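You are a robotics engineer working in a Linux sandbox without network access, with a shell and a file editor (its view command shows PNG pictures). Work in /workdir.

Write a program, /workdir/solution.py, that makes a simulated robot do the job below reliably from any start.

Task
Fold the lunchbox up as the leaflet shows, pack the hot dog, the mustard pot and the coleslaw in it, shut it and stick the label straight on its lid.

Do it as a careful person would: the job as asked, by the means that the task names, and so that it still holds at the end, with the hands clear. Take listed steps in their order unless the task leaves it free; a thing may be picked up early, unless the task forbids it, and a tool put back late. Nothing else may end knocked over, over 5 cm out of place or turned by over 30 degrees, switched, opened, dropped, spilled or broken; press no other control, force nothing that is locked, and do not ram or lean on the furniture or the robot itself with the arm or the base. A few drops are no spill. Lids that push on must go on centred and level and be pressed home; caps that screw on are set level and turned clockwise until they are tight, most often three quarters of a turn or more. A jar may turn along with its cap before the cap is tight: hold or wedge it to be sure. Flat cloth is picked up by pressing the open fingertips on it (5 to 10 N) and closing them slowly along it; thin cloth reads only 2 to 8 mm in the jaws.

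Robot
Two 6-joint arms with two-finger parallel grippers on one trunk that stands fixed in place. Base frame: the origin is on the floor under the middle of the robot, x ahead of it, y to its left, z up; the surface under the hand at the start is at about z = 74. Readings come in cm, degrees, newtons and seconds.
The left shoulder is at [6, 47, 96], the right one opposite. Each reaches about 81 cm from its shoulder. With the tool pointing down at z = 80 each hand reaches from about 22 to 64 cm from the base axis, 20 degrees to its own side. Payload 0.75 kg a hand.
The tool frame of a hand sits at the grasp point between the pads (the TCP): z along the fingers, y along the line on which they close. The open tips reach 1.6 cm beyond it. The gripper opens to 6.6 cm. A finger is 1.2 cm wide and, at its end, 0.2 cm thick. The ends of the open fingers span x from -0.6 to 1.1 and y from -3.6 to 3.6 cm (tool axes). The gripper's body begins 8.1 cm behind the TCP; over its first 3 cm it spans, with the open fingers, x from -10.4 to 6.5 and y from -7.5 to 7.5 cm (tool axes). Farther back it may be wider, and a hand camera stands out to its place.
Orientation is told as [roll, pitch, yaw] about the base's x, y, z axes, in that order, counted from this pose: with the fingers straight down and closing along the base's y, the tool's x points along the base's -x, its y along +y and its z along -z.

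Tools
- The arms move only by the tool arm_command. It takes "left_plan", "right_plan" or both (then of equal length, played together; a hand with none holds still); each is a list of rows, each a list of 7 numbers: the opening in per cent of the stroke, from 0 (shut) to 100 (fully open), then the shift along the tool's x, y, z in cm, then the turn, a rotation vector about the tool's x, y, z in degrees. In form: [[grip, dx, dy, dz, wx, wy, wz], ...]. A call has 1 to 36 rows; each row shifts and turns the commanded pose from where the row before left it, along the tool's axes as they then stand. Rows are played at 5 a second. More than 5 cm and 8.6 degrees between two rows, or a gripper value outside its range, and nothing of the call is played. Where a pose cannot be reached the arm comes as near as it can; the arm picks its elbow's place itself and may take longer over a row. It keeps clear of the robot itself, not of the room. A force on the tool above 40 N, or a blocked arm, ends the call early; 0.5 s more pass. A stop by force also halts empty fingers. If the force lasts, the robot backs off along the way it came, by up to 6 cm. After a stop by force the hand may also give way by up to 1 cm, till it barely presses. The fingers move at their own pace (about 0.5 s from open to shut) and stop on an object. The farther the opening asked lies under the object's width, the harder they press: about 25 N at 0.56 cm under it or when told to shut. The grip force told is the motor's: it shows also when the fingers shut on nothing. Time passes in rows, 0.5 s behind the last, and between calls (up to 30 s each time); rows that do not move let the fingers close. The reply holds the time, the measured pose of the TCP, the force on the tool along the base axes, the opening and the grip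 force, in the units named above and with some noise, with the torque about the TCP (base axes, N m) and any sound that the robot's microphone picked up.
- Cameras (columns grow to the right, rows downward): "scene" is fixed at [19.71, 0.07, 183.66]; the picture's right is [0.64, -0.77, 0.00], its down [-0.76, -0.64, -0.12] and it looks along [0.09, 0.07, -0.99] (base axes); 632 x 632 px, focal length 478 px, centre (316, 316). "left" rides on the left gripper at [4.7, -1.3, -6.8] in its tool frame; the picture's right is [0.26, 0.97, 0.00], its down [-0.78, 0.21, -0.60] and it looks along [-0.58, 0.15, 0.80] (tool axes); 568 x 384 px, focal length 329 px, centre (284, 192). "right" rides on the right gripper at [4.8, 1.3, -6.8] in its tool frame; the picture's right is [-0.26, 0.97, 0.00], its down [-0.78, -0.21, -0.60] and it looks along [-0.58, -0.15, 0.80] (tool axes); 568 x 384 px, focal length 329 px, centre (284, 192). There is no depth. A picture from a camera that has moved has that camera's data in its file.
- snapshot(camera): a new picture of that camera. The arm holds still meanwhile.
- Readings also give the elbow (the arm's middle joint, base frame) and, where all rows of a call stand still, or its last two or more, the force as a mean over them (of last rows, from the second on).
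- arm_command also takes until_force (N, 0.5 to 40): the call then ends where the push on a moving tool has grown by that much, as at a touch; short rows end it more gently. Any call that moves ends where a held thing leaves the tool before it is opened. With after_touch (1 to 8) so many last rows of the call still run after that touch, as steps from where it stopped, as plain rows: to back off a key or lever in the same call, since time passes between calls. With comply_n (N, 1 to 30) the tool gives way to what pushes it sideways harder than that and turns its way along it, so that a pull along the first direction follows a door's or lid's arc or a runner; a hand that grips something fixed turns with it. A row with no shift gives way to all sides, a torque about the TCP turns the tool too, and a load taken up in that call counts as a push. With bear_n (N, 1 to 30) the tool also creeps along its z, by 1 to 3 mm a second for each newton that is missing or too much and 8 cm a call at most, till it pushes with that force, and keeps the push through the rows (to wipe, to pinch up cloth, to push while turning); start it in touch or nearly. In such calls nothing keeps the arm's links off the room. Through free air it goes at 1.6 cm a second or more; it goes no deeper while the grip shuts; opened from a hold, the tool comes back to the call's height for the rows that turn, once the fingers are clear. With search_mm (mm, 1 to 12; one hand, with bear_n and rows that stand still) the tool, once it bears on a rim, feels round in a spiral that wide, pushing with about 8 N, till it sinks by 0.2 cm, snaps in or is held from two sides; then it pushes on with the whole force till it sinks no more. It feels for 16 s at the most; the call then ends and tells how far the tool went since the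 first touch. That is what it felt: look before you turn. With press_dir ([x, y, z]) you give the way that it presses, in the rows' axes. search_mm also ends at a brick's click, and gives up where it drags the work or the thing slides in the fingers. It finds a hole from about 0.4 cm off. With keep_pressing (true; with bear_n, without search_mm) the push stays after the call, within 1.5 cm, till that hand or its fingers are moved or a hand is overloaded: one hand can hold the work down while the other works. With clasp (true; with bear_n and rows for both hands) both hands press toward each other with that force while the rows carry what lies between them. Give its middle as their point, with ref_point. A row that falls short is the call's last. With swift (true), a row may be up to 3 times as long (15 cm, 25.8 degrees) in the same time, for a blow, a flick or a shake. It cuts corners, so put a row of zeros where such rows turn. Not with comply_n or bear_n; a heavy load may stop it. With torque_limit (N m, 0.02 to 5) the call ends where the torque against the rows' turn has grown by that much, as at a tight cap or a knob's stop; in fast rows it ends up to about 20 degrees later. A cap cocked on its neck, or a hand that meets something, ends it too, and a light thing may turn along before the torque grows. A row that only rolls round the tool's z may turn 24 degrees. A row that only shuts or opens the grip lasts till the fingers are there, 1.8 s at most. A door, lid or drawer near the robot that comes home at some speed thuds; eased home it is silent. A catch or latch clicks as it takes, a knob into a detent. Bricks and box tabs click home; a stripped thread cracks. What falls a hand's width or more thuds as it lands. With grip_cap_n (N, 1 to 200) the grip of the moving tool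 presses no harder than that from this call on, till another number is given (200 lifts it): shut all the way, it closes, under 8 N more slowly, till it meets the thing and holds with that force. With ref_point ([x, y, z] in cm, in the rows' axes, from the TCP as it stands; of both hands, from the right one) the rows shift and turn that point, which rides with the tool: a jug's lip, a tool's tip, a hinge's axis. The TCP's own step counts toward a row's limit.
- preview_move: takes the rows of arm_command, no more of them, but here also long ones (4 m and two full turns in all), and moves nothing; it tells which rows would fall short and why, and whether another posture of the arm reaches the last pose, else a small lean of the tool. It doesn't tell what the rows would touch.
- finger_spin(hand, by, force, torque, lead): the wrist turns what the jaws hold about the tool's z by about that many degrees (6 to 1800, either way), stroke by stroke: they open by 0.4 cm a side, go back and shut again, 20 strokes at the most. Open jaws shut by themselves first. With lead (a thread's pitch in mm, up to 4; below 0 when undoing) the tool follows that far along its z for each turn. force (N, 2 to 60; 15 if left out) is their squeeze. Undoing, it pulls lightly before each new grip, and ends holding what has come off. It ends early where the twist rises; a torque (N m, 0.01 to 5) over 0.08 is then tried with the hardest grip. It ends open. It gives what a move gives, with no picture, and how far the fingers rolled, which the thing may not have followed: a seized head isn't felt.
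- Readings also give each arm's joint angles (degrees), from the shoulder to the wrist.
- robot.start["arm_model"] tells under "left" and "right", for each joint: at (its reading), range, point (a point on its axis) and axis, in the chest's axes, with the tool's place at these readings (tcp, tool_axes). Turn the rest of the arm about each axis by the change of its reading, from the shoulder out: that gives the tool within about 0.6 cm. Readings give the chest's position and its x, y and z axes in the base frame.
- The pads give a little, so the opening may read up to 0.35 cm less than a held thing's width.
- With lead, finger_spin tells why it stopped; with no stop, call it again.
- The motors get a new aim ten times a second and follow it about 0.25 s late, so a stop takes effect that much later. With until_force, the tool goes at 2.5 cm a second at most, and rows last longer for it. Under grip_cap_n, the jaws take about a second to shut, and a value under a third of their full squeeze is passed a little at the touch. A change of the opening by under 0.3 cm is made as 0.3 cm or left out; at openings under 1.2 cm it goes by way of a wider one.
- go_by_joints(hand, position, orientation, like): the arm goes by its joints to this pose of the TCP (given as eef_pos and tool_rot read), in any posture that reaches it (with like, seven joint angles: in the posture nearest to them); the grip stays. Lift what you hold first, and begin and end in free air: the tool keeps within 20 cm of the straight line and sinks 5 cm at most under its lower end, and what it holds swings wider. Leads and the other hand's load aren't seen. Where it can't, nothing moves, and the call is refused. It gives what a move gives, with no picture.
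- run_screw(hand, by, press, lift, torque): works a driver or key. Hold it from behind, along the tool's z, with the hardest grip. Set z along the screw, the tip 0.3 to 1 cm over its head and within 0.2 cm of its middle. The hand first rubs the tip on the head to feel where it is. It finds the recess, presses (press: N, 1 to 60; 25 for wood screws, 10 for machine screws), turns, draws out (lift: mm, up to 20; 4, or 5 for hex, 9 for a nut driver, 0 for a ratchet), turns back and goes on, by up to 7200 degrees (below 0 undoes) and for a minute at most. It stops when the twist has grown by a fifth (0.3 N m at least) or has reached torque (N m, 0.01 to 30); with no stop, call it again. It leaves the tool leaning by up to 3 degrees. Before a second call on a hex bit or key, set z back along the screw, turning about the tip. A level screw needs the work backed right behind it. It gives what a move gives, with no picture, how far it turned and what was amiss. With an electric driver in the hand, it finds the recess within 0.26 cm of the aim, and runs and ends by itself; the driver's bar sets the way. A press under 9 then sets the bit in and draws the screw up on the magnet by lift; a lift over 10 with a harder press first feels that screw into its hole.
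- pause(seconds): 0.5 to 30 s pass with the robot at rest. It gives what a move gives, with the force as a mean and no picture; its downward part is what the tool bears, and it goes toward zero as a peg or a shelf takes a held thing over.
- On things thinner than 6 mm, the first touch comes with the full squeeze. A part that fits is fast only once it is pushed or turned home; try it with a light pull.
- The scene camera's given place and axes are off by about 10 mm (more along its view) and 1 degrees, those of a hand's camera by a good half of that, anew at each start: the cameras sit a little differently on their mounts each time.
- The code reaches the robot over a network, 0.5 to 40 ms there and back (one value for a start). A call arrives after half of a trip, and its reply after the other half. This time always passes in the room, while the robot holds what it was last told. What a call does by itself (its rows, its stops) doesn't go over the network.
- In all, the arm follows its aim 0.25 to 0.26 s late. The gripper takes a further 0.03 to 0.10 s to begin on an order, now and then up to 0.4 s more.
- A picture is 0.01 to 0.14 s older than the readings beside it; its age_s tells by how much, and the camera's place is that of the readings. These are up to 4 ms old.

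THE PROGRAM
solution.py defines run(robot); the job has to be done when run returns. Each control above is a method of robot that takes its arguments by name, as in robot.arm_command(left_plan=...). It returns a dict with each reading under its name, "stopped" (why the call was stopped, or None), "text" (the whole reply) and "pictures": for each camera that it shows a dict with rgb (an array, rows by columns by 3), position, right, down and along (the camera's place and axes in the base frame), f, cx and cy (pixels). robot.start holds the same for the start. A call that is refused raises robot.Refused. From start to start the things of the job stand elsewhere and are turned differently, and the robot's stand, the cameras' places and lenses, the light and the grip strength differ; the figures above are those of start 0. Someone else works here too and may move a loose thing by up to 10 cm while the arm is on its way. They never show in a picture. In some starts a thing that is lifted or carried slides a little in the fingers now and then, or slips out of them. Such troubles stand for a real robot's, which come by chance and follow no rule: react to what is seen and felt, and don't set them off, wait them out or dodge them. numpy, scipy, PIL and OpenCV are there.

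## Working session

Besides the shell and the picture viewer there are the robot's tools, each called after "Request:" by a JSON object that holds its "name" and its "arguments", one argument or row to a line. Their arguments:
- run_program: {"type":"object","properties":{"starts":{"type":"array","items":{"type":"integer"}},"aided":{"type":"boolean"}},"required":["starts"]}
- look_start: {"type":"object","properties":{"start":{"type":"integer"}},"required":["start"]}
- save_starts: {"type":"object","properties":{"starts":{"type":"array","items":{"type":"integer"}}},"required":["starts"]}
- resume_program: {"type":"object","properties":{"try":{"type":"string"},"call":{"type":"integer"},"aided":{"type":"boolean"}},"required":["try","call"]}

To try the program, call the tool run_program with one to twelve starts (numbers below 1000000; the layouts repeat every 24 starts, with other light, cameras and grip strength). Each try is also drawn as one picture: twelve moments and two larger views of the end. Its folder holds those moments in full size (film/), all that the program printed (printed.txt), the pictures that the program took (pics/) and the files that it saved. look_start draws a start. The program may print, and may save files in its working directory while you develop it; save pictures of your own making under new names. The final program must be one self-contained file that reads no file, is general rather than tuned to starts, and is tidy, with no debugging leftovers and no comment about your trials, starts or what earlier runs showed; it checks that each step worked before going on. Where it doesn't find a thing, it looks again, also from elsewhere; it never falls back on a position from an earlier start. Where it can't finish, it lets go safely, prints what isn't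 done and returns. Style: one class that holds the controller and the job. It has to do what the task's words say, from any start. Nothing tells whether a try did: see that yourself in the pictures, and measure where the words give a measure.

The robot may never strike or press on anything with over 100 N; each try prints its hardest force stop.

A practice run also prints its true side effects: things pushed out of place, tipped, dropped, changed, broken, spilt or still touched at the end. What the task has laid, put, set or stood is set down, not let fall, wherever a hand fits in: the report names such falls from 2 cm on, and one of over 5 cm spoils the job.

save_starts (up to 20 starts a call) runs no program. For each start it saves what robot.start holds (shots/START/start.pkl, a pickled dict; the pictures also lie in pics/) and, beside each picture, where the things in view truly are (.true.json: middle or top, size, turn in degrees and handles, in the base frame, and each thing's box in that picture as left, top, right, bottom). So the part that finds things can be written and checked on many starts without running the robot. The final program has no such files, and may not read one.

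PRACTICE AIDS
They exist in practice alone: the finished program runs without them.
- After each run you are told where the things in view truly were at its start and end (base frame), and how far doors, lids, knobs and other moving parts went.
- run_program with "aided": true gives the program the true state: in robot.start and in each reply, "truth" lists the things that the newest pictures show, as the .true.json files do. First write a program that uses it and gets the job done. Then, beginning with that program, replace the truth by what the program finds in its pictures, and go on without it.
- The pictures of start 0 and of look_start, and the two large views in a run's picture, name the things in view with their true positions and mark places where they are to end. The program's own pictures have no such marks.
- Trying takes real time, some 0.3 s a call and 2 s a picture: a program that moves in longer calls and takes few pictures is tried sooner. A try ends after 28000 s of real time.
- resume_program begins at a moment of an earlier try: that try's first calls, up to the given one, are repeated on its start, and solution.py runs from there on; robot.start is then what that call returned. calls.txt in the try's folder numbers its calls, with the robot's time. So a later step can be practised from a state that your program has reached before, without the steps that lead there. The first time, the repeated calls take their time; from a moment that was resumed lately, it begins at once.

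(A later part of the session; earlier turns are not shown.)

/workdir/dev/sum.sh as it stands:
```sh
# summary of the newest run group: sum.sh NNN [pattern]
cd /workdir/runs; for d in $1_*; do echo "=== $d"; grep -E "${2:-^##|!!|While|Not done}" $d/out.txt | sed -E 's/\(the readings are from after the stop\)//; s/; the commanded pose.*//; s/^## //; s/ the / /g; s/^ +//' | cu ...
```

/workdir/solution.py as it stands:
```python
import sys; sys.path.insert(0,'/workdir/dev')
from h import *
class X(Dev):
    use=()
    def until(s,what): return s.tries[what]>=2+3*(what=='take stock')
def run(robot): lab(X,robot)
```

```bash
cd /workdir; cat src/p0.py src/p1.py
```

```text
"""Fold the lunchbox, pack it, shut it and label it.

Units are cm, degrees and newtons. The box frame lies on the table under the middle of the box's floor,
with x toward the lid's hinge and y to the left. A place is (x, y, yaw) in the base frame.
"""
import heapq
import itertools
import re
from collections import Counter, namedtuple
from functools import partial
from types import SimpleNamespace

import cv2
import numpy as np
from scipy.ndimage import minimum_filter1d
from scipy.optimize import least_squares
from scipy.spatial import ConvexHull, cKDTree
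from scipy.spatial.transform import Rotation

# p is the middle between the ends of the fingers; push is a force that the hand is to exert there.
Pose = namedtuple('Pose', 'p R gap push')
Block = namedtuple('Block', 'centre R size radius')
Panel = namedtuple('Panel', 'parent pivot axis outline')

HANDS = ('left', 'right')
SIDE = {'left': 1, 'right': -1}
OTHER = {'left': 'right', 'right': 'left'}
TABLE = 74.0
UP = np.array([0.0, 0.0, 1.0])
ZERO = np.zeros(3)

SHOULDER = {hand: np.array([6.0, 47.0 * SIDE[hand], 96.0]) for hand in HANDS}
UPPER_ARM, FOREARM, HAND_LENGTH, CRANK = 30.59, 30.0, 19.97, 11.24
JOINT_RANGE = np.array([[-172, 172], [-101, 67], [25, 175], [-172, 172], [-102, 123], [-172, 172]])
JOINT_SIGN = {'left': np.array([-1, 1, 1, -1, 1, -1]), 'right': np.ones(6)}
JOINT_GIVE = np.array([.3, .25, .18, .5, .6, 1.0])  # degrees per N m
STROKE = 6.6
TIP = np.array([0.4, 0.0, 1.6])
CAMERA = {hand: np.array([4.75, -1.27 * SIDE[hand], -6.81]) for hand in HANDS}
GAZE = {hand: np.array([-.448, .11 * SIDE[hand], .887]) for hand in HANDS}  # between the fingertips

FOOD = {'hot dog': (16.6, 5.4, 3.6), 'coleslaw': (5.6, 5.6, 3.4), 'mustard pot': (4.4, 4.4, 2.7)}
# x and y at which each is set down in the box, and the hand's azimuth and tilt there
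PACKING = {'hot dog': (-.2, 0, 90, -15), 'coleslaw': (-2.25, 3.6, 0, 14), 'mustard pot': (-2, -4, 0, 14)}
WALL, LID, LABEL_HEIGHT, LABEL_Y = 6.45, 12.5, 7.5, -2.0

# Places to which the box is brought so that both arms reach what they have to.
BLANK_PLACE = np.array([30.2, 6.6, 0])
PACKING_PLACE = np.array([38.0, 12, 0])
LID_PLACE = np.array([38.0, 6, 0])

FURNITURE = {
    'table': Block(np.array([40, 0, TABLE - 10]), np.eye(3), np.array([200, 300, 20]), 0),
    'stand': Block(np.array([-1, 0, 80]), np.eye(3), np.array([38.2, 132, 6.8]), 0),
    'leaflet': Block(np.array([71.5, 5, 86]), Rotation.from_euler('y', .35).as_matrix(), np.array([6, 46, 32]), 0),
}


def sin(angle):
    return np.sin(np.radians(angle))


def cos(angle):
    return np.cos(np.radians(angle))


def rot_x(angle):
    c, s = cos(angle), sin(angle)
    return np.array([[1, 0, 0], [0, c, -s], [0, s, c]])


def rot_y(angle):
    c, s = cos(angle), sin(angle)
    return np.array([[c, 0, s], [0, 1, 0], [-s, 0, c]])


def rot_z(angle):
    c, s = cos(angle), sin(angle)
    return np.array([[c, -s, 0], [s, c, 0], [0, 0, 1]])


def rot_vector(vector):
    return Rotation.from_rotvec(vector, degrees=True).as_matrix()


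def turn_between(first, second):
    return Rotation.from_matrix(first.T @ second).as_rotvec(degrees=True)


def norm(vector):
    return np.linalg.norm(vector, axis=-1)


def aim(azimuth, tilt, roll=0):
    """Tool axes for fingers that point toward the azimuth, tilted from straight down."""
    return rot_z(azimuth) @ rot_y(180 - tilt) @ rot_z(roll)


def to_world(place, points):
    return np.asarray(points) @ rot_z(place[2]).T + [place[0], place[1], TABLE]


def to_local(place, points):
    return (np.asarray(points) - [place[0], place[1], TABLE]) @ rot_z(place[2])


def pose_at(point, R, gap=0.0, finger=0, push=ZERO):
    """The pose that has one fingertip (finger = 1 or -1), or the middle of both (0), at the point."""
    return Pose(np.asarray(point) - finger * R[:, 1] * (gap / 2 + .1), R, gap, push)


def shifted(pose, shift=ZERO, gap=None, push=ZERO):
    return Pose(pose.p + shift, pose.R, pose.gap if gap is None else gap, push)


def raised(pose, height, gap=None):
    return shifted(pose, height * UP, gap)


def pressed(pose, force):
    return shifted(pose, push=-force * UP)


def blend(a, b, share):
    return Pose(a.p + (b.p - a.p) * share, a.R @ rot_vector(turn_between(a.R, b.R) * share),
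                a.gap + (b.gap - a.gap) * share, a.push + (b.push - a.push) * share)


def arm_chain(hand, joints):
    """The TCP, the tool axes, and a point on and the direction of each joint's axis."""
    waist = rot_z(joints[0])
    elbow = SHOULDER[hand] + waist @ rot_y(joints[1] + CRANK)[:, 2] * UPPER_ARM
    forearm = waist @ rot_y(joints[1] + joints[2]) @ rot_z(joints[3])
    wrist = elbow + forearm[:, 2] * FOREARM
    R = forearm @ rot_y(joints[4]) @ rot_z(joints[5])
    points = np.array([SHOULDER[hand], SHOULDER[hand], elbow, wrist, wrist, wrist])
    axes = np.array([UP, waist[:, 1], waist[:, 1], forearm[:, 2], forearm[:, 1], R[:, 2]])
    return wrist + R[:, 2] * HAND_LENGTH, R, points, axes


def forward(hand, joints):
    return arm_chain(hand, joints)[:2]


def inverse(hand, tcp, R):
    wrist = tcp - R[:, 2] * HAND_LENGTH - SHOULDER[hand]
    reach = norm(wrist)
    if not 5 < reach < UPPER_ARM + FOREARM:
        raise ValueError(f'the {hand} arm cannot reach that far')
    waist = np.degrees(np.arctan2(wrist[1], wrist[0]))
    shoulder = np.degrees(np.arctan2(norm(wrist[:2]), wrist[2]) - np.arccos(
        (UPPER_ARM ** 2 + reach ** 2 - FOREARM ** 2) / (2 * UPPER_ARM * reach))) - CRANK
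    elbow = 180 + CRANK - np.degrees(np.arccos(
        (UPPER_ARM ** 2 + FOREARM ** 2 - reach ** 2) / (2 * UPPER_ARM * FOREARM)))
    rest = (rot_z(waist) @ rot_y(shoulder + elbow)).T @ R
    return np.r_[waist, shoulder, elbow, np.degrees([np.arctan2(rest[1, 2], rest[0, 2]),
                                                     np.arccos(np.clip(rest[2, 2], -1, 1)),
                                                     np.arctan2(rest[2, 1], -rest[2, 0])])]


def arm_statics(hand, joints):
    """The TCP's lever about each joint, and the torque of the arm's weight on it (N m)."""
    tcp, R, points, axes = arm_chain(hand, joints)
    shoulder, elbow, wrist = points[1:4]
    torque = np.zeros(6)
    for last, mass, centre in ((2, .8, .3 * shoulder + .7 * elbow), (3, .75, .4 * elbow + .6 * wrist),
                               (6, .9, wrist + 7 * R[:, 2] - 1.2 * R[:, 0])):
        torque[:last] -= mass * .0981 * np.cross(axes, centre - points)[:last, 2]
    return np.cross(axes, tcp - points), torque


def lattice(*axes):
    return np.stack(np.meshgrid(*axes, indexing='ij'), -1).reshape(-1, len(axes)).astype(float)


def wire_frame(corners):
    """Points along the edges of a convex body."""
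    edges = {pair for face in ConvexHull(corners).simplices for pair in itertools.combinations(sorted(face), 2)}
    points = [np.linspace(corners[a], corners[b], 2 + int(norm(corners[a] - corners[b]) / 1.8)) for a, b in edges]
    return np.unique(np.vstack(points).round(2), axis=0)


def hand_shape(hand):
    """Points on the gripper, seen from the fingertips, how they move with the opening, and its parts."""
    finger = np.vstack([lattice((-.1, .9), (0, .2), (1.6,)), lattice((-1.9, 2.4), (.3, 2.7), (-4.3,)),
                        lattice((-2.8, 2.6), (0, 4.1), (-7.6,))])
    parts = [(finger, 1), (finger * [1, -1, 1], -1),
             (lattice((-3.2, 2.6), (-7.5, 7.5), (-8.3, -11.5)), 0),
             (lattice((-3, 3), (-3.5, 3.5), (-11.5, -22)), 0),
             (lattice((-2.1, 2.1), (-2.1, 2.1), (-1.5, 1.3)) @ rot_y(25).T + [-8, 0, -11], 0),
             (lattice((-6.5, -3), (-1.3, 1.3), (-11.5, -13.5)), 0),
             (lattice((4.2, 6.5), (-1.1, 1.1), (-6.5, -9.5)) - [0, 1.4 * SIDE[hand], 0], 0)]
    wires = [(wire_frame(corners) - TIP, side) for corners, side in parts]
    return (np.vstack([wire for wire, _ in wires]),
            np.vstack([np.tile([0, side / 2, 0], (len(wire), 1)) for wire, side in wires]),
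            np.cumsum([len(wire) for wire, _ in wires[:-1]]))


HAND_SHAPE = {hand: hand_shape(hand) for hand in HANDS}


def hand_points(hand, pose):
    points, opening, _ = HAND_SHAPE[hand]
    return (points + opening * pose.gap) @ pose.R.T + pose.p


def block_at(place, size, foot=0.0, radius=0.0):
    return Block(to_world(place, [0, 0, foot + size[2] / 2]), rot_z(place[2]), np.array(size), radius)


def block_distance(block, points):
    """The least signed distance of the points from a block with rounded upright edges."""
    over = abs((points - block.centre) @ block.R) - block.size / 2
    if block.radius:
        flat = over[:, :2] + block.radius
        over = np.c_[norm(np.maximum(flat, 0)) + np.minimum(flat.max(1), 0) - block.radius, over[:, 2]]
    return (norm(np.maximum(over, 0)) + np.minimum(over.max(1), 0)).min()


def block_rim(block):
    rim = lattice(np.linspace(-1, 1, 9), np.linspace(-1, 1, 5), (0,))
    rim = rim[abs(rim).max(1) == 1]
    if block.radius:
        rim /= norm(rim)[:, None]
    return rim * block.size / 2 @ block.R.T + block.centre


def food_block(name, place):
    return block_at(place, FOOD[name], radius=0 if name == 'hot dog' else FOOD[name][0] / 2)


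def blank_panels():
    """The panels of the flat blank, parents first. Each folds up about its axis through its pivot."""
    def across(*half):
        return [*half, *((x, -y) for x, y in half[::-1])]

    panels = {
        'floor': Panel(None, (0, 0), (0, 0), across((6.4, 10.32), (-6.4, 10.32))),
        'front': Panel('floor', (-6.4, 0), (0, 1), across((-6.4, 10), (-12.7, 10))),
        'back': Panel('floor', (6.4, 0), (0, -1), across((12.7, 10), (6.4, 10))),
        'lid': Panel('back', (12.7, 0), (0, -1), across((25.2, 9.2), (12.7, 9.2))),
        'flap': Panel('lid', (25.2, 0), (0, -1), across((30.9, 6.5), (30.25, 8.05), (28.7, 8.7), (25.2, 8.7))),
    }
    for hand, side in SIDE.items():
        for name, parent, outline in (
                ('front ear', 'front', [(-6.7, 10), (-6.9, 15.9), (-11, 15.9), (-12.3, 13.4), (-12.5, 10)]),
                ('back ear', 'back', [(12.5, 10), (12.3, 13.4), (11, 15.9), (6.9, 15.9), (6.7, 10)]),
                ('outer', 'floor', [(6.5, 10.32), (6.5, 16.62), (-6.5, 16.62), (-6.5, 10.32)]),
                ('top', f'{hand} outer', [(6.2, 16.62), (6.2, 17.32), (-6.2, 17.32), (-6.2, 16.62)]),
                ('inner', f'{hand} top', [(6.15, 17.32), (5.85, 23.4), (-5.85, 23.4), (-6.15, 17.32)]),
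                ('wing', 'lid', [(24.5, 9.2), (22.7, 14.55), (18.6, 14.55), (16.27, 13.35), (13.96, 11.34),
                                 (13, 9.2)])):
            outline = [(x, side * y) for x, y in outline][::side]
            panels[f'{hand} {name}'] = Panel(parent, (0, outline[0][1]), (side, 0), outline)
    return panels


PANELS = blank_panels()


def panel_marks(name):
    """Sample points on a panel's face and edges, and the half planes that bound it."""
    def on_hinge(panel, *ends):
        return panel.parent and all(abs((end - panel.pivot) @ panel.axis[::-1]) < .01 for end in ends)

    corners = np.array(PANELS[name].outline, float)
    sides = np.roll(corners, -1, 0) - corners
    normals = sides[:, ::-1] * [1, -1] / norm(sides)[:, None]
    bounds = (normals * corners).sum(1)
    low, size = corners.min(0), np.ptp(corners, axis=0)
    counts = np.ceil(size / 1.6)
    face = low + (lattice(*map(np.arange, counts)) + .5) * size / counts
    face = face[(face @ normals.T < bounds).all(1)]
    rim = []
    for start, side in zip(corners, sides):
        if not any(on_hinge(child, start, start + side) for child in PANELS.values() if child.parent == name):
            count = int(np.ceil(norm(side)))
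            crease = bool(on_hinge(PANELS[name], start, start + side))
            rim += [[*(start + side * (k + .5) / count), 0, *(side / count), 0, crease] for k in range(count)]
    rim = np.reshape(rim, (-1, 7))
    return SimpleNamespace(face=np.c_[face, np.zeros(len(face))], area=np.prod(size / counts),
                           rim=rim[:, :3], along=rim[:, 3:6], crease=rim[:, 6] > 0,
                           normals=normals, bounds=bounds, middle=np.r_[low + size / 2, 0], size=np.r_[size, .3])


MARKS = {name: panel_marks(name) for name in PANELS}


def panel_frames(angles):
    """Each panel's rotation and shift from the flat blank into the box frame."""
    frames = {}
    for name, panel in PANELS.items():
        angle = angles.get(name, 0.0)
        if panel.parent:
            R, shift = frames[panel.parent]
            pivot = np.r_[panel.pivot, 0]
            fold = rot_x(panel.axis[0] * angle) if panel.axis[0] else rot_y(panel.axis[1] * angle)
        else:
            R, shift, pivot, fold = np.eye(3), .15 * UP, np.array([-6.4, 0, 0]), rot_y(-angle)
        frames[name] = R @ fold, shift + R @ (pivot - fold @ pivot)
    return frames


def blank_outline():
    """Points and outward normals along those edges of the flat blank that border on the table."""
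    lines = [[(30.9, 0), (30.9, 6.5), (30.6, 7.63), (29.82, 8.42), (28.7, 8.7), (25.3, 8.7)],
             [(24.5, 9.3), (22.7, 14.55), (18.6, 14.55), (17.4, 14.0), (16.27, 13.35), (15.07, 12.39),
              (13.96, 11.34), (13.4, 10.35)],
             [(12.5, 10.4), (12.3, 13.4), (11.0, 15.9), (6.9, 15.9)],
             [(6.15, 17.3), (5.85, 23.4), (4.6, 23.4)], [(2.2, 23.4), (-2.2, 23.4)],
             [(-4.6, 23.4), (-5.85, 23.4), (-6.15, 17.3)],
             [(-6.9, 15.9), (-11, 15.9), (-12.3, 13.4), (-12.5, 10.2)], [(-12.7, 9.9), (-12.7, 1.3)]]
    rows = []
    for line in map(np.array, lines):
        for start, side in zip(line, np.diff(line, axis=0)):
            count = max(1, int(norm(side) / .5))
            normal = side[::-1] * [1, -1] / norm(side)
            rows += [[*(start + side * (k + .5) / count), 0, *normal, 0] for k in range(count)]
    rows = np.vstack([rows, np.array(rows) * [1, -1, 1, 1, -1, 1]])
    return rows[:, :3], rows[:, 3:]


OUTLINE, OUTWARD = blank_outline()


def ramp(values, low, high):
    return np.clip((values - low) / (high - low), 0, 1)


def contrast(figure, ground):
    return figure / figure.sum() - ground / ground.sum()


def blur(image, sigma):
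    return cv2.GaussianBlur(image, (0, 0), sigma)


def grow(image, pixels):
    return cv2.dilate(image, np.ones((2 * round(pixels) + 1,) * 2, np.uint8))


def project(camera, points):
    local = (points - camera.position) @ camera.R
    return local[..., :2] / np.maximum(local[..., 2:], .01) * camera.focal + camera.centre


def sample(image, pixels):
    pixels = np.clip(pixels, -9, 9999).astype(np.float32)
    return cv2.remap(image, pixels[..., 0], pixels[..., 1], cv2.INTER_LINEAR)


class LunchboxPacker:
    """The controller of the two arms, the eyes, and the job."""

    def __init__(self, robot):
        self.robot = robot
        self.reading = robot.start
        self.offset = {hand: np.zeros(6) for hand in HANDS}
        self.mount = {hand: np.zeros(7) for hand in HANDS}
        self.scene_camera = None
        self.command = {hand: self.joints(hand) for hand in HANDS}
        self.wanted = {hand: self.joints(hand) for hand in HANDS}
        self.lead = {hand: np.zeros(6) for hand in HANDS}
        self.bias = {hand: np.zeros(6) for hand in HANDS}
        self.goal = {hand: self.measured(hand) for hand in HANDS}
        self.clicks = 0
        self.box = None
        self.angles = dict.fromkeys(PANELS, 0.0)
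        self.unsure = {}
        self.hold = None
        self.carried = None
        self.food = {}
        self.label = None
        self.done = set()
        self.tries = Counter()

    # ---- Arm control

    def call(self, name, **arguments):
        try:
            reply = getattr(self.robot, name)(**arguments)
        except self.robot.Refused as refusal:
            raise RuntimeError(f'{name} was refused: {refusal}') from refusal
        if 'left_eef_pos' in reply:
            self.reading = reply
        self.clicks += sum(line.count('click') for line in reply['text'].splitlines() if 'heard' in line)
        return reply

    def joints(self, hand):
        """The joint readings, sharpened by the finer reading of the TCP."""
        joints = np.delete(self.reading[f'{hand}_joint angles'], 2) * JOINT_SIGN[hand]
        miss = self.reading[f'{hand}_eef_pos'] - forward(hand, joints)[0]
        joints[:3] += np.degrees(np.linalg.lstsq(arm_statics(hand, joints)[0][:3].T, miss, rcond=.05)[0])
        return joints

    def pose_of(self, hand, joints, gap):
        tcp, R = forward(hand, joints + self.offset[hand])
        return pose_at(tcp + R @ TIP, R, gap)

    def measured(self, hand):
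        return self.pose_of(hand, self.joints(hand), self.reading[f'{hand}_finger_gap'])

    def solve(self, hand, pose):
        """The joint readings at which the hand has the pose, leaning it off a stretched wrist."""
        joints = inverse(hand, pose.p - pose.R @ TIP, pose.R)
        if joints[4] < 10 + self.offset[hand][4]:
            joints[4] = 10 + self.offset[hand][4]
            R = forward(hand, joints)[1]
            joints = inverse(hand, pose.p - R @ TIP, R)
        joints -= self.offset[hand]
        if (joints < JOINT_RANGE[:, 0]).any() or (joints > JOINT_RANGE[:, 1]).any():
            raise ValueError(f'the {hand} arm would be at the end of a joint')
        return joints

    def drive(self, hand, pose):
        """The joint command that makes up for friction and sag and gives the pose's push."""
        joints = self.solve(hand, pose)
        levers, weight = arm_statics(hand, joints)
        friction = np.array([.17, .55 + .08 * abs(weight[1]), .45 + .035 * abs(weight[2]), .2, .3, .2])
        sag = weight * [0, .14, .12, .15, .3, 0] + [0, .22, 0, 0, -.1, 0]
        self.lead[hand] = np.clip(self.lead[hand] + 12 * (joints - self.wanted[hand]), -1, 1)
        self.wanted[hand] = joints
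        return joints + self.lead[hand] * friction - sag + self.bias[hand] + JOINT_GIVE * (levers @ pose.push) / 100

    def anchor(self, hand, pose):
        """Command the pose outright, so that the relative rows that follow have a known origin."""
        joints = self.drive(hand, pose)
        tcp, R = forward(hand, joints)
        self.call('go_by_joints', hand=hand, position=tcp.tolist(),
                  orientation=Rotation.from_matrix(R * [-1, 1, -1]).as_euler('xyz', degrees=True).tolist(),
                  like=np.insert(joints * JOINT_SIGN[hand], 2, 0).tolist())
        self.command[hand] = joints
        self.goal[hand] = pose._replace(gap=self.goal[hand].gap)

    def row(self, hand, pose):
        joints = self.drive(hand, pose)
        origin, axes = forward(hand, self.command[hand])
        tcp, R = forward(hand, joints)
        while norm(tcp - origin) > 4.9 or norm(turn_between(axes, R)) > 8.5:
            joints = .1 * self.command[hand] + .9 * joints
            tcp, R = forward(hand, joints)
        self.command[hand], self.goal[hand] = joints, pose
        return np.r_[np.clip(pose.gap / STROKE * 100, 0, 100), (tcp - origin) @ axes, turn_between(axes, R)].tolist()

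    def play(self, tracks, **options):
        """Play a list of poses for each hand, one pose a row."""
        length = max(map(len, tracks.values()))
        tracks = {hand: track + track[-1:] * (length - len(track)) for hand, track in tracks.items()}
        first = restarts = 0
        while first < length:
            plans = {f'{hand}_plan': [self.row(hand, pose) for pose in track[first:first + 36]]
                     for hand, track in tracks.items()}
            reply = self.call('arm_command', **plans, **options)
            trouble = reply['stopped'] or ('out of reach' if 'out of reach' in reply['text'] else '')
            stop_row = re.search(r'row (\d+)', trouble)
            if not trouble:
                first += 36
            elif 'left the tool' in trouble and restarts < 3:
                # Card that gives way between the fingers is reported like a lost grip.
                restarts += 1
                first = min(length, first + (int(stop_row.group(1)) if stop_row else 36)) - 1
                for hand in HANDS:
                    self.anchor(hand, tracks[hand][first] if hand in tracks else self.goal[hand])
            else:
                for hand in HANDS:
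                    self.command[hand] = self.wanted[hand] = self.joints(hand)
                    self.goal[hand] = self.measured(hand)._replace(gap=self.goal[hand].gap)
                raise RuntimeError(trouble)

    def move(self, ways, speed=12.0, dwell=0, **options):
        """Move the hands together in straight lines through their lists of poses."""
        tracks = {hand: [] for hand in ways}
        start = {hand: self.goal[hand] for hand in ways}
        for leg in range(max(map(len, ways.values()))):
            end = {hand: way[min(leg, len(way) - 1)] for hand, way in ways.items()}
            rows = int(np.ceil(max(max(norm(end[hand].p - start[hand].p) / (.2 * speed),
                                       norm(turn_between(start[hand].R, end[hand].R)) / 4.8,
                                       norm(end[hand].push - start[hand].push) / 5, .1) for hand in ways)))
            for hand in ways:
                tracks[hand] += [blend(start[hand], end[hand], (k + 1) / rows) for k in range(rows)]
            start = end
        for hand, track in tracks.items():
            for pose in track:
                self.solve(hand, pose)
        self.play({hand: track + track[-1:] * dwell for hand, track in tracks.items()}, **options)

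    def go(self, hand, *way, **options):
        self.move({hand: way}, **options)

    def grip(self, hand, gap, **options):
        self.go(hand, self.goal[hand]._replace(gap=gap), dwell=3, **options)
        return self.measured(hand).gap

    def trim(self, hand):
        """Aim beyond the goal by as much as a load keeps the soft joints short of it."""
        self.bias[hand] = np.clip(self.bias[hand] + .8 * (self.wanted[hand] - self.joints(hand)), -2.5, 2.5)

    # ---- Getting about

    def surroundings(self, *without):
        """Everything that stands around the box, as blocks."""
        blocks = {**FURNITURE, **{name: food_block(name, place) for name, place in self.food.items()}}
        if self.label is not None:
            middle = to_world(self.label, [2.66, 0, 0])
            blocks['feeder'] = block_at((*middle[:2], self.label[2]), (11.8, 12, LABEL_HEIGHT))
            blocks['label'] = block_at(self.label, (11.4, 7.6, .1), LABEL_HEIGHT)
        return [block for name, block in blocks.items() if name not in without]

    def card_blocks(self, place=None):
        place = self.box if place is None else place
        return [Block(to_world(place, R @ MARKS[name].middle + shift), rot_z(place[2]) @ R, MARKS[name].size, 0)
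                for name, (R, shift) in panel_frames(self.angles).items()]

    def room(self, hand, pose, blocks):
        """How far (up to 4 cm) the hand would be from the blocks; far below zero if out of reach."""
        try:
            self.solve(hand, pose)
        except ValueError:
            return -99.0
        return self.clearance(hand_points(hand, pose), blocks)

    def strain(self, hand, pose):
        """Grows from 0 to 1 as the wrist is rolled to the end of its range."""
        return (abs(self.solve(hand, pose)[[3, 5]]).max() / JOINT_RANGE[5, 1]) ** 4

    @staticmethod
    def clearance(points, blocks):
        low, high = points.min(0), points.max(0)
        return min([4.0] + [block_distance(block, points) for block in blocks if (
            abs(2 * block.centre - low - high) < abs(block.R) @ block.size + high - low + 8).all()])

    def sweep(self, hand, start, end):
        """The rows of a move that is straight in the joints."""
        first, last = self.solve(hand, start), self.solve(hand, end)
        rough = [forward(hand, joints) for joints in np.linspace(first, last, 7)]
        rows = 1 + int(6 * max(max(norm(b[0] - a[0]) / 3.2, norm(turn_between(a[1], b[1])) / 6)
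                               for a, b in zip(rough, rough[1:])))
        return [self.pose_of(hand, first + (last - first) * share, start.gap + (end.gap - start.gap) * share)
                for share in np.linspace(0, 1, rows + 1)[1:-1]] + [end]

    def route(self, hand, end, other):
        """Rows to the pose that keep clear of all that is known and of the other hand's pose."""
        start = shifted(self.goal[hand])
        blocks = self.surroundings() + self.card_blocks()
        neighbour = cKDTree(hand_points(OTHER[hand], other))

        def clear(pose):
            points = hand_points(hand, pose)
            return min(self.clearance(points, blocks), neighbour.query(points, distance_upper_bound=6)[0].min() - 1.5)

        def cost(track):
            shortfall = max(min(2, *(room - .2 + .15 * norm(pose.p - at.p) for at, room in ends)) - clear(pose)
                            for pose in track)
            return len(track) + 200 * max(0, shortfall)

        ends = [(pose, clear(pose)) for pose in (start, end)]
        outward = np.array([0, SIDE[hand], .4])
        nodes = [start, end, self.parked(hand)]
        for pose in (start, end):
            detours = (4 * UP, 9 * UP, 16 * UP, -6 * pose.R[:, 2], 7 * outward, 15 * outward,
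                       [-5, 0, 7], [-5, 10 * SIDE[hand], 12], (TABLE + 32 - pose.p[2]) * UP)
            nodes += [node for node in map(partial(shifted, pose), detours) if self.room(hand, node, blocks) > 1]
        queue, ticket, reached = [(0, 0, 0, 0, None, [])], itertools.count(1), set()
        while True:
            _, _, spent, node, origin, rows = heapq.heappop(queue)
            if node in reached:
                continue
            ahead = norm(nodes[node].p - end.p) / 3.2
            if origin is not None:
                leg = self.sweep(hand, nodes[origin], nodes[node])
                spent += 2 + cost(leg + [blend(a, b, .5) for a, b in zip([nodes[origin]] + leg, leg)]) / 2
                heapq.heappush(queue, (spent + ahead, next(ticket), spent, node, None, rows + leg))
            elif node == 1:
                return rows
            else:
                reached.add(node)
                for k, pose in enumerate(nodes):
                    least = sum(max(norm(a.p - b.p) / 3.2, norm(turn_between(a.R, b.R)) / 6)
                                for a, b in ((nodes[node], pose), (pose, end)))
                    heapq.heappush(queue, (spent + 1.3 * least + 5 * (k != 1), next(ticket), spent, k, node, rows))

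    def travel(self, ends):
        """Bring the hands to their poses through free air, together where they stay well apart."""
        tracks, poses = {}, dict(self.goal)
        for hand, end in ends.items():
            tracks[hand] = self.route(hand, end, poses[OTHER[hand]])
            poses[hand] = end
        if len(tracks) == 2:
            for k in range(max(map(len, tracks.values()))):
                left, right = (hand_points(hand, tracks[hand][min(k, len(tracks[hand]) - 1)]) for hand in HANDS)
                if cKDTree(left).query(right, distance_upper_bound=5)[0].min() < 4:
                    for hand, track in tracks.items():
                        self.play({hand: track})
                    return
        if tracks:
            self.play(tracks)

    @staticmethod
    def parked(hand):
        return pose_at([30, 44 * SIDE[hand], 98], aim(-25 * SIDE[hand], 10), STROKE)
```

```bash
cd /workdir; cat src/p5.py
```

```text
    # ---- Packing

    def packed(self, name):
        return (abs(to_local(self.box, to_world(self.food[name], ZERO))) < [6, 9, 1]).all()

    def way_in(self, name, aside=0.0):
        """Open poses from beside the lid down to the place of a piece of food in the box."""
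        x, y, azimuth, tilt = PACKING[name]
        R = self.facing(azimuth, tilt)
        release = pose_at(self.spot(x, y + aside, 1.3) + R[:, 2] * [1, 1, 0], R, min(STROKE, FOOD[name][1] + .8))
        return [shifted(release, self.toward(*shift)) for shift in ((-2.5, 5, 7.3), (0, 2, 7.3), (0, 0, 7), ZERO)]

    def look_inside(self, name):
        """Where a piece of food lies in the box."""
        self.survey('left')
        self.travel({'left': self.lookout('left', self.spot(0, 0, 3), self.box[2] - 30, 15, 18)})
        place = self.find_food([self.look('left')], name, np.r_[self.box[:2], self.box[2] + 90], 9, 27, .3)
        if place is not None:
            self.food[name] = place
        if place is None or not self.packed(name):
            raise RuntimeError(f'the {name} is not in the box')
        return to_local(self.box, to_world(place, ZERO))

    def pack(self, name):
        def plan():
            grips = [(room - self.strain('left', pose), pose)
                     for pose, _, room in self.food_grips(name, PACKING[name][3:])]
            if not grips:
                raise RuntimeError(f'there is no room to take the {name}')
            return max(grips, key=lambda grip: grip[0])[1]

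        if name == 'hot dog':
            self.hold_box('right', PACKING_PLACE)
            self.go('right', pressed(self.handle(), 10))
        else:
            self.release_box()
            self.survey()
        self.seek_food(name)
        if not self.packed(name):
            *way, release = self.way_in(name)
            lifted, beside = raised(self.pick(name, plan), 4.4), pose_at(self.spot(-3, 25, 5.4), release.R)
            self.carry(name, lifted, *self.sweep('left', lifted, beside), speed=12)
            self.carry(name, raised(beside, 3.2), *way, speed=12)
            self.set_down(name, release)
            self.go('left', *way[::-1], speed=8, grip_cap_n=200)
        x, y, _ = self.look_inside(name)
        if name == 'hot dog' and x < 2:
            self.settle_hot_dog(y)
        del self.food[name]
        self.done.add(name)

    def settle_hot_dog(self, aside):
        """Centre the hot dog between the sides, then slide it to the back, where the hand has no room."""
        def at(x, z, lean=0):
            return pose_at(self.spot(x, 0, z), rot_z(self.box[2]) @ rot_y(-lean) @ aim(*PACKING['hot dog'][2:]))

        if abs(aside) > .4:
            down, (*way, release) = self.way_in('hot dog', np.clip(aside, -4, 4)), self.way_in('hot dog')
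            self.travel({'left': down[0]})
            self.go('left', *down, speed=8)
            self.go('left', shifted(down[-1], gap=0), dwell=6, grip_cap_n=5)
            self.set_down('hot dog', release)
            self.go('left', *way[::-1], speed=8, grip_cap_n=200)
        self.travel({'left': at(-4, 9)})
        self.go('left', at(-4, 1.8), at(-2, 1.8, 3), at(.55, 1.8, 9), at(-.7, 1.8, 5), at(-2, 9), speed=5)

    # ---- The lid

    def fold_wing(self, hand):
        """Turn a wing in with one finger and squeeze it against the lid to set its crease."""
        def at(angle):
            give = 2 * ramp(angle - rest, 0, 40) * max(cos(angle), -.15)
            x, y = WALL - give - 4.2 * sin(angle), 9.2 - .5 * ramp(angle, 60, 120) + 4.2 * cos(angle)
            pose = self.inward(hand, x + .25 * cos(angle), y + .25 * sin(angle), 12.3, 70,
                               np.interp(angle, [20, 90], [22, 0]), 0)
            return pose_at(pose.p, pose.R, 5.5 if angle < 100 else 6.9 - x, -np.sign(pose.R[:, 1] @ self.toward(1, 0)))

        self.hold_box(OTHER[hand], LID_PLACE)
        self.go(OTHER[hand], pressed(self.handle(), 18))
        outward, rest = self.toward(0, 8 * SIDE[hand]), self.angles[f'{hand} wing']
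        self.travel({hand: shifted(at(rest - 30), outward)})
        self.expect(f'{hand} wing', 92, 30, 130)
        self.go(hand, at(rest - 30))
        self.go(hand, *map(at, np.linspace(rest - 30, 90, 8)), speed=5)
        self.go(hand, *map(at, (105, 120, 135, 150)), speed=2.5, dwell=2)
        self.call('pause', seconds=10)
        self.go(hand, at(135), at(110), at(88), shifted(at(88), outward), speed=8)
        self.doubt('lid', 'flap')
        self.survey()

    @staticmethod
    def on_flap(lid, flap, radius, off=0.0):
        """x and z of a point at a radius from the tuck flap's crease and some way off its outer face."""
        return (WALL - LID * sin(lid) - radius * sin(lid + flap) + off * cos(lid + flap),
                WALL + LID * cos(lid) + radius * cos(lid + flap) + off * sin(lid + flap))

    def fold_flap(self):
        def at(lid, flap, gap=0.0, radius=1.4):
            x, z = self.on_flap(lid, flap, radius)
            return self.inward('left', x, 4, z, 22, roll=0, lean=-lid - flap, gap=gap)

        self.hold_box('right', LID_PLACE)
        lid, flap = self.angles['lid'], self.angles['flap']
        self.travel({'left': at(lid, flap, STROKE, 7.5)})
        self.go('left', at(lid, flap, STROKE))
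        self.pinch('left', 'tuck flap')
        self.expect('lid', 5, -30, 45)
        self.expect('flap', 54, -20, 100)
        self.go('left', *(at(np.interp(share, [0, .4], [lid, -5]), flap + share * (110 - flap))
                          for share in np.linspace(0, 1, 12)[1:]), dwell=5)
        self.go('left', at(5, 80), at(15, 55))
        self.go('left', at(8, 56), at(8, 56, 4), at(8, 56, 4), at(8, 56, 4, 8), speed=8)
        self.survey()

    def shut_lid(self):
        """Ride the flap's crease with a finger on either side, and steer the flap behind the front wall."""
        def astride(x, z, lean, gap, finger, force):
            pose = self.inward('left', x, -1.5, z, 13, roll=0, lean=lean)
            return pose_at(pose.p, pose.R, gap, finger * np.sign(pose.R[:, 1] @ self.toward(1, 0)), -force * UP)

        def by_flap(lid, flap, force=0, gap=6.2, off=.25):
            x, z = self.on_flap(lid, flap, 4, off)
            depth = .15 - (x - WALL) * cos(lid) - (z - WALL) * sin(lid)
            lean = np.degrees(np.arccos(np.clip(depth / gap, -1, 1))) - lid
            return astride(x, z, min(np.interp(lid, [0, 30], [-10, 0]), lean), gap, -1, force)

        def by_lid(lid, lean, radius):
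            return astride(WALL - radius * sin(lid), WALL + .25 + radius * cos(lid), lean, STROKE, 1, 5)

        def on_wall(out, up):
            pose = self.inward('right', 2, 9.85 + out, WALL + .1 + up, 55, 15, 100)
            return pose_at(pose.p, pose.R, 1, 1)

        if (abs(self.box - LID_PLACE) > [2, 3, 8]).any():
            self.hold_box('right', LID_PLACE)
        self.release_box()
        self.survey()
        lid, flap = self.angles['lid'], self.angles['flap']
        self.travel({'left': by_flap(lid, flap - 4, off=2), 'right': on_wall(3, 2)})
        self.go('right', on_wall(1.6, .6), on_wall(0, .6), on_wall(0, 0), pressed(on_wall(0, 0), 14), speed=5)
        self.expect('lid', 90, -10, 95)
        self.expect('flap', 89, -20, 120)
        self.go('left', by_flap(lid, flap + 6), by_flap(max(lid, .6 * lid + 9), 92, 4), by_flap(max(lid, 25), 102, 4),
                speed=5)
        for angle, fold in ((36, 110), (48, 114), (60, 116), (68, 114)):
            self.trim('left')
            self.go('left', by_flap(angle, fold, 5, 4.9), speed=4)
        self.trim('left')
        self.go('left', by_lid(71, -22, 8.2), speed=3, dwell=2)
        self.go('left', by_lid(80, -8, 8.2), by_lid(90, 0, 9), speed=2, dwell=5)
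        self.bias['left'] = np.zeros(6)
        self.go('left', raised(self.goal['left'], 6))
        self.go('right', on_wall(0, 0), on_wall(.3, 1.5), on_wall(4, 4))
        self.survey()
        if self.angles['lid'] > 86:
            self.done.add('shut')

    # ---- The label

    @staticmethod
    def label_grip(place, point, tilt, swing, gap):
        """The right hand with its lower fingertip at a point and its fingers closing along the label."""
        return pose_at(to_world(place, point), rot_z(place[2]) @ rot_y(-tilt) @ rot_x(swing) @ aim(0, 0, -90), gap, 1)

    def at_label(self, tilt, swing, bend, gap=STROKE, back=0.0):
        """The lower fingertip under the label's overhanging end when that is bent up by some angle."""
        x = 1.3 * sin(tilt) - 2.9 - 2.8 * cos(bend) - back
        z = max(2.8 * sin(bend) - 1.3 * cos(tilt), -.55 * STROKE * sin(tilt))
        return self.label_grip(self.label, [x, 0, LABEL_HEIGHT + z], tilt, swing, gap)

    def over_lid(self, aside, swing, angle, gap=0.0):
        """The hand when the label rises at an angle from its far end on the lid."""
        point = [5.9 - 9.65 * cos(angle), aside, 6.4 + 9.65 * sin(angle)]
        return self.label_grip(self.label_target(), point, 50, swing, gap)

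    def label_target(self):
        return np.r_[self.spot(0, LABEL_Y)[:2], self.box[2]]

    def take_label(self):
        """Scoop the overhanging end up with one finger, pinch it and peel the label off its feeder."""
        def before(tilt, swing, margin):
            return self.at_label(tilt, swing, 0, back=margin + 1.3 * sin(tilt))

        def merit(option):
            tilt, swing, margin = option
            poses = [shifted(before(*option), share * peel) for share in (0, .4, .8, 1.4)]
            poses += [self.showing(swing), *(self.over_lid(0, swing, angle) for angle in (52, 10))]
            room = min(self.room('right', pose, self.surroundings('label', 'feeder')) for pose in poses)
            if room < -50:
                return -np.inf
            joints = np.array([self.solve('right', pose) for pose in poses])
            ease = min(joints[:, 4].min(), 20) + .5 * min(joints[:, 2].min(), 40) - .05 * np.ptp(joints, axis=0).max()
            strain = max(self.strain('right', pose) for pose in poses)
            return 30 * min(room, 1.3) + 100 * min(room, .6) + 2 * ease - 20 * strain + tilt + 60 * margin

        self.seek_label()
        self.travel({'right': self.lookout('right', to_world(self.label, LABEL_HEIGHT * UP), self.label[2], 8, 21)})
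        place = self.find_label([self.look('right')], self.label, 2, 8)
        if place is None:
            raise RuntimeError('the label is not where it was seen')
        self.label, peel = place, rot_z(place[2]) @ [5.6, 0, 10.7]
        tilt, swing, margin = max(itertools.product(range(15, 41, 5), (0, -12, 12), (1, .8, .6)), key=merit)
        at = partial(self.at_label, tilt, swing)
        self.travel({'right': raised(before(tilt, swing, margin), 4)})
        self.go('right', before(tilt, swing, margin), speed=6)
        self.go('right', *map(at, np.linspace(0, 90 - tilt, 5)),
                *(at(90 - tilt, gap) for gap in (5.4, 4.2, 3, 2, 1, 0, 0, 0)), speed=2)
        self.go('right', shifted(self.goal['right'], peel), speed=4)
        return swing

    def showing(self, swing):
        return self.label_grip(self.label_target(), [-3.95, 0, 16], 90, swing, 0)

    def show_label(self, swing):
        """Hold the label level under the other hand's camera, and see how it sits in the fingers."""
        target = self.label_target()
        self.go('right', *self.sweep('right', self.goal['right'], self.showing(swing)), speed=16)
        for azimuth, tilt in ((-90, 12), (-120, 20)):
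            self.travel({'left': self.lookout('left', to_world(target, [2, 0, 16]), azimuth, tilt, 28)})
            place = self.find_label([self.look('left')], target, 4, 32, 14.7, droop=.3, least=.6)
            if place is not None:
                return to_local(place, self.measured('right').p)[1], max(-16, swing + target[2] - place[2])
        raise RuntimeError('the label is not in the fingers')

    def on_label(self, x, y=LABEL_Y, lean=-6):
        return self.inward('left', x, y, 6.3, lean=lean, gap=3.5)

    def label_on_lid(self):
        """Where on the lid the label lies."""
        place = self.find_label(self.survey(), self.label_target(), 5, 24, WALL)
        if place is None:
            self.done.discard('label laid')
            raise RuntimeError('the label is not on the lid')
        return to_local(self.box, to_world(place, ZERO))

    def lay_label(self):
        """Land the label's far end on the lid and lay the rest down after it."""
        swing = self.take_label()
        self.survey('left')
        self.travel({'left': raised(self.parked('left'), 4)})
        laying = partial(self.over_lid, *self.show_label(swing))
        self.travel({'left': shifted(self.on_label(0, lean=0), self.toward(0, 24, 8))})
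        self.go('right', raised(laying(52), 2))
        self.go('right', laying(52), speed=3, dwell=2)
        self.go('right', *map(laying, (45, 38, 31, 24, 17, 10)), speed=4)
        self.pin('left', self.on_label(3.8, lean=6), 6)
        self.go('right', *(laying(10, gap) for gap in (1, 2, 2, 2)))
        self.go('right', *(shifted(laying(10, 2), self.toward(x, 0, z)) for x, z in ((-1.5, -.4), (-3, 1.2))), speed=2)
        self.done.add('label laid')
        self.move({hand: [raised(self.goal[hand], 6)] for hand in HANDS})

    def press_label(self):
        middle, y, _ = self.label_on_lid()
        dabs = [self.on_label(x, y) for x in np.clip(middle + np.linspace(5, -5, 11), -5.4, 5.6)]
        self.travel({'right': self.parked('right'), 'left': raised(dabs[0], 3)})
        self.go('left', *(pose for dab in dabs for pose in (
            raised(dab, .9), raised(dab, .5), dab, pressed(dab, 6), pressed(dab, 6), raised(dab, .7))))
        self.go('left', raised(self.goal['left'], 5))
        self.label_on_lid()
        self.done.add('labelled')

    # ---- The whole job

    def next_step(self):
        """The first thing that is not yet as it should be, and the step that sees to it."""
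        angles, done = self.angles, self.done
        begun = any(angles[f'{hand} back ear'] > 45 for hand in HANDS)
        steps = [('find the blank', 'calibrated' in done, self.calibrate),
                 ('make room', 'laid out' in done, self.lay_out),
                 ('raise the back wall', begun or angles['back'] >= 68 and angles['front'] >= 12, self.fold_back),
                 ('raise the front wall', begun or angles['front'] >= 70, self.fold_front)]
        steps += [(f'fold the {hand} ears', min(angles[f'{hand} front ear'], angles[f'{hand} back ear']) >= 70,
                   partial(self.fold_ears, hand)) for hand in ('right', 'left')]
        steps += [(f'lock the {hand} side', f'{hand} side' in done, partial(self.fold_side, hand)) for hand in HANDS]
        steps += [(f'pack the {name}', name in done, partial(self.pack, name)) for name in FOOD]
        if 'shut' not in done:
            steps += [(f'fold the {hand} wing', angles[f'{hand} wing'] >= 80, partial(self.fold_wing, hand))
                      for hand in ('right', 'left')]
            steps += [('fold the tuck flap', angles['flap'] >= 35, self.fold_flap), ('shut the lid', False, self.shut_lid)]
        steps += [('lay the label on the lid', 'label laid' in done, self.lay_label),
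                  ('press the label on', 'labelled' in done, self.press_label)]
        return [(what, step) for what, finished, step in steps if not finished]

    def let_go(self):
        """Put down what is carried, open the fingers and draw both hands back."""
        self.bias = {hand: np.zeros(6) for hand in HANDS}
        if self.carried:
            hand, pose = self.carried
            self.carried = None
            self.go(hand, raised(self.goal[hand], max(0, pose.p[2] + 8 - self.goal[hand].p[2])), raised(pose, 8, 0),
                    raised(pose, 0, 0), pose, dwell=3)
        for hand in sorted(HANDS, key=self.holds):
            if self.holds(hand):
                self.release_box()
            elif .1 < self.measured(hand).gap < 3:
                self.go(hand, raised(self.goal[hand], .4), raised(self.goal[hand], .4, 3), dwell=3, grip_cap_n=200)
            self.travel({hand: self.parked(hand)})
            self.anchor(hand, self.parked(hand))

    def take_stock(self):
        self.let_go()
        if 'calibrated' in self.done:
            self.unsure.update(self.loose_hinges())
            self.survey()

    def attempt(self, what, step):
        self.tries[what] += 1
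        try:
            step()
        except (RuntimeError, ValueError) as trouble:
            print(f'While trying to {what}: {trouble}')
            return False
        return True

    def work(self):
        steps = self.next_step()
        while steps and self.tries[steps[0][0]] < 5:
            if not (self.attempt(*steps[0]) or any(self.attempt('take stock', self.take_stock) for _ in range(3))):
                break
            steps = self.next_step()
        any(self.attempt('let go', self.let_go) for _ in range(3))
        print('Not done: ' + ', '.join(what for what, _ in steps) if steps else 'The lunchbox is packed and labelled.')


def run(robot):
    LunchboxPacker(robot).work()
```

```bash
cd /workdir; sh dev/sum.sh 133 'While|Not done|force|CRASH|## end|packed' | tail -40; grep -n -B12 -A6 "out of reach" runs/133_start58/printed.txt | cut -c1-220 | head -60
```

```text
=== 133_start24
The lunchbox is packed and labelled.;end [523] 941s real 1340s;
=== 133_start27
The lunchbox is packed and labelled.;end [557] 970s real 1387s;
=== 133_start33
The lunchbox is packed and labelled.;end [539] 943s real 1382s;
=== 133_start36
The lunchbox is packed and labelled.;end [501] 925s real 1407s;
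=== 133_start39
The lunchbox is packed and labelled.;end [567] 962s real 1470s;
=== 133_start50
The lunchbox is packed and labelled.;end [544] 952s real 1355s;
=== 133_start58
While trying to pack coleslaw: out of reach;The lunchbox is packed and labelled.;end [543] 958s real 1450s;
=== 133_start67
The lunchbox is packed and labelled.;end [534] 946s real 1440s;
```

```bash
cd /workdir; cp src/final.py solution.py; grep -n "reach" runs/133_start58/*.txt | cut -c1-400 | head
```

```text
runs/133_start58/out.txt:315:   !! left hand out of reach, approached as far as the arm can: row 3 (row 3: the arm would meet the robot's body; short by 0.9 cm and 0.0 degrees)
runs/133_start58/out.txt:316:While trying to pack the coleslaw: out of reach
```

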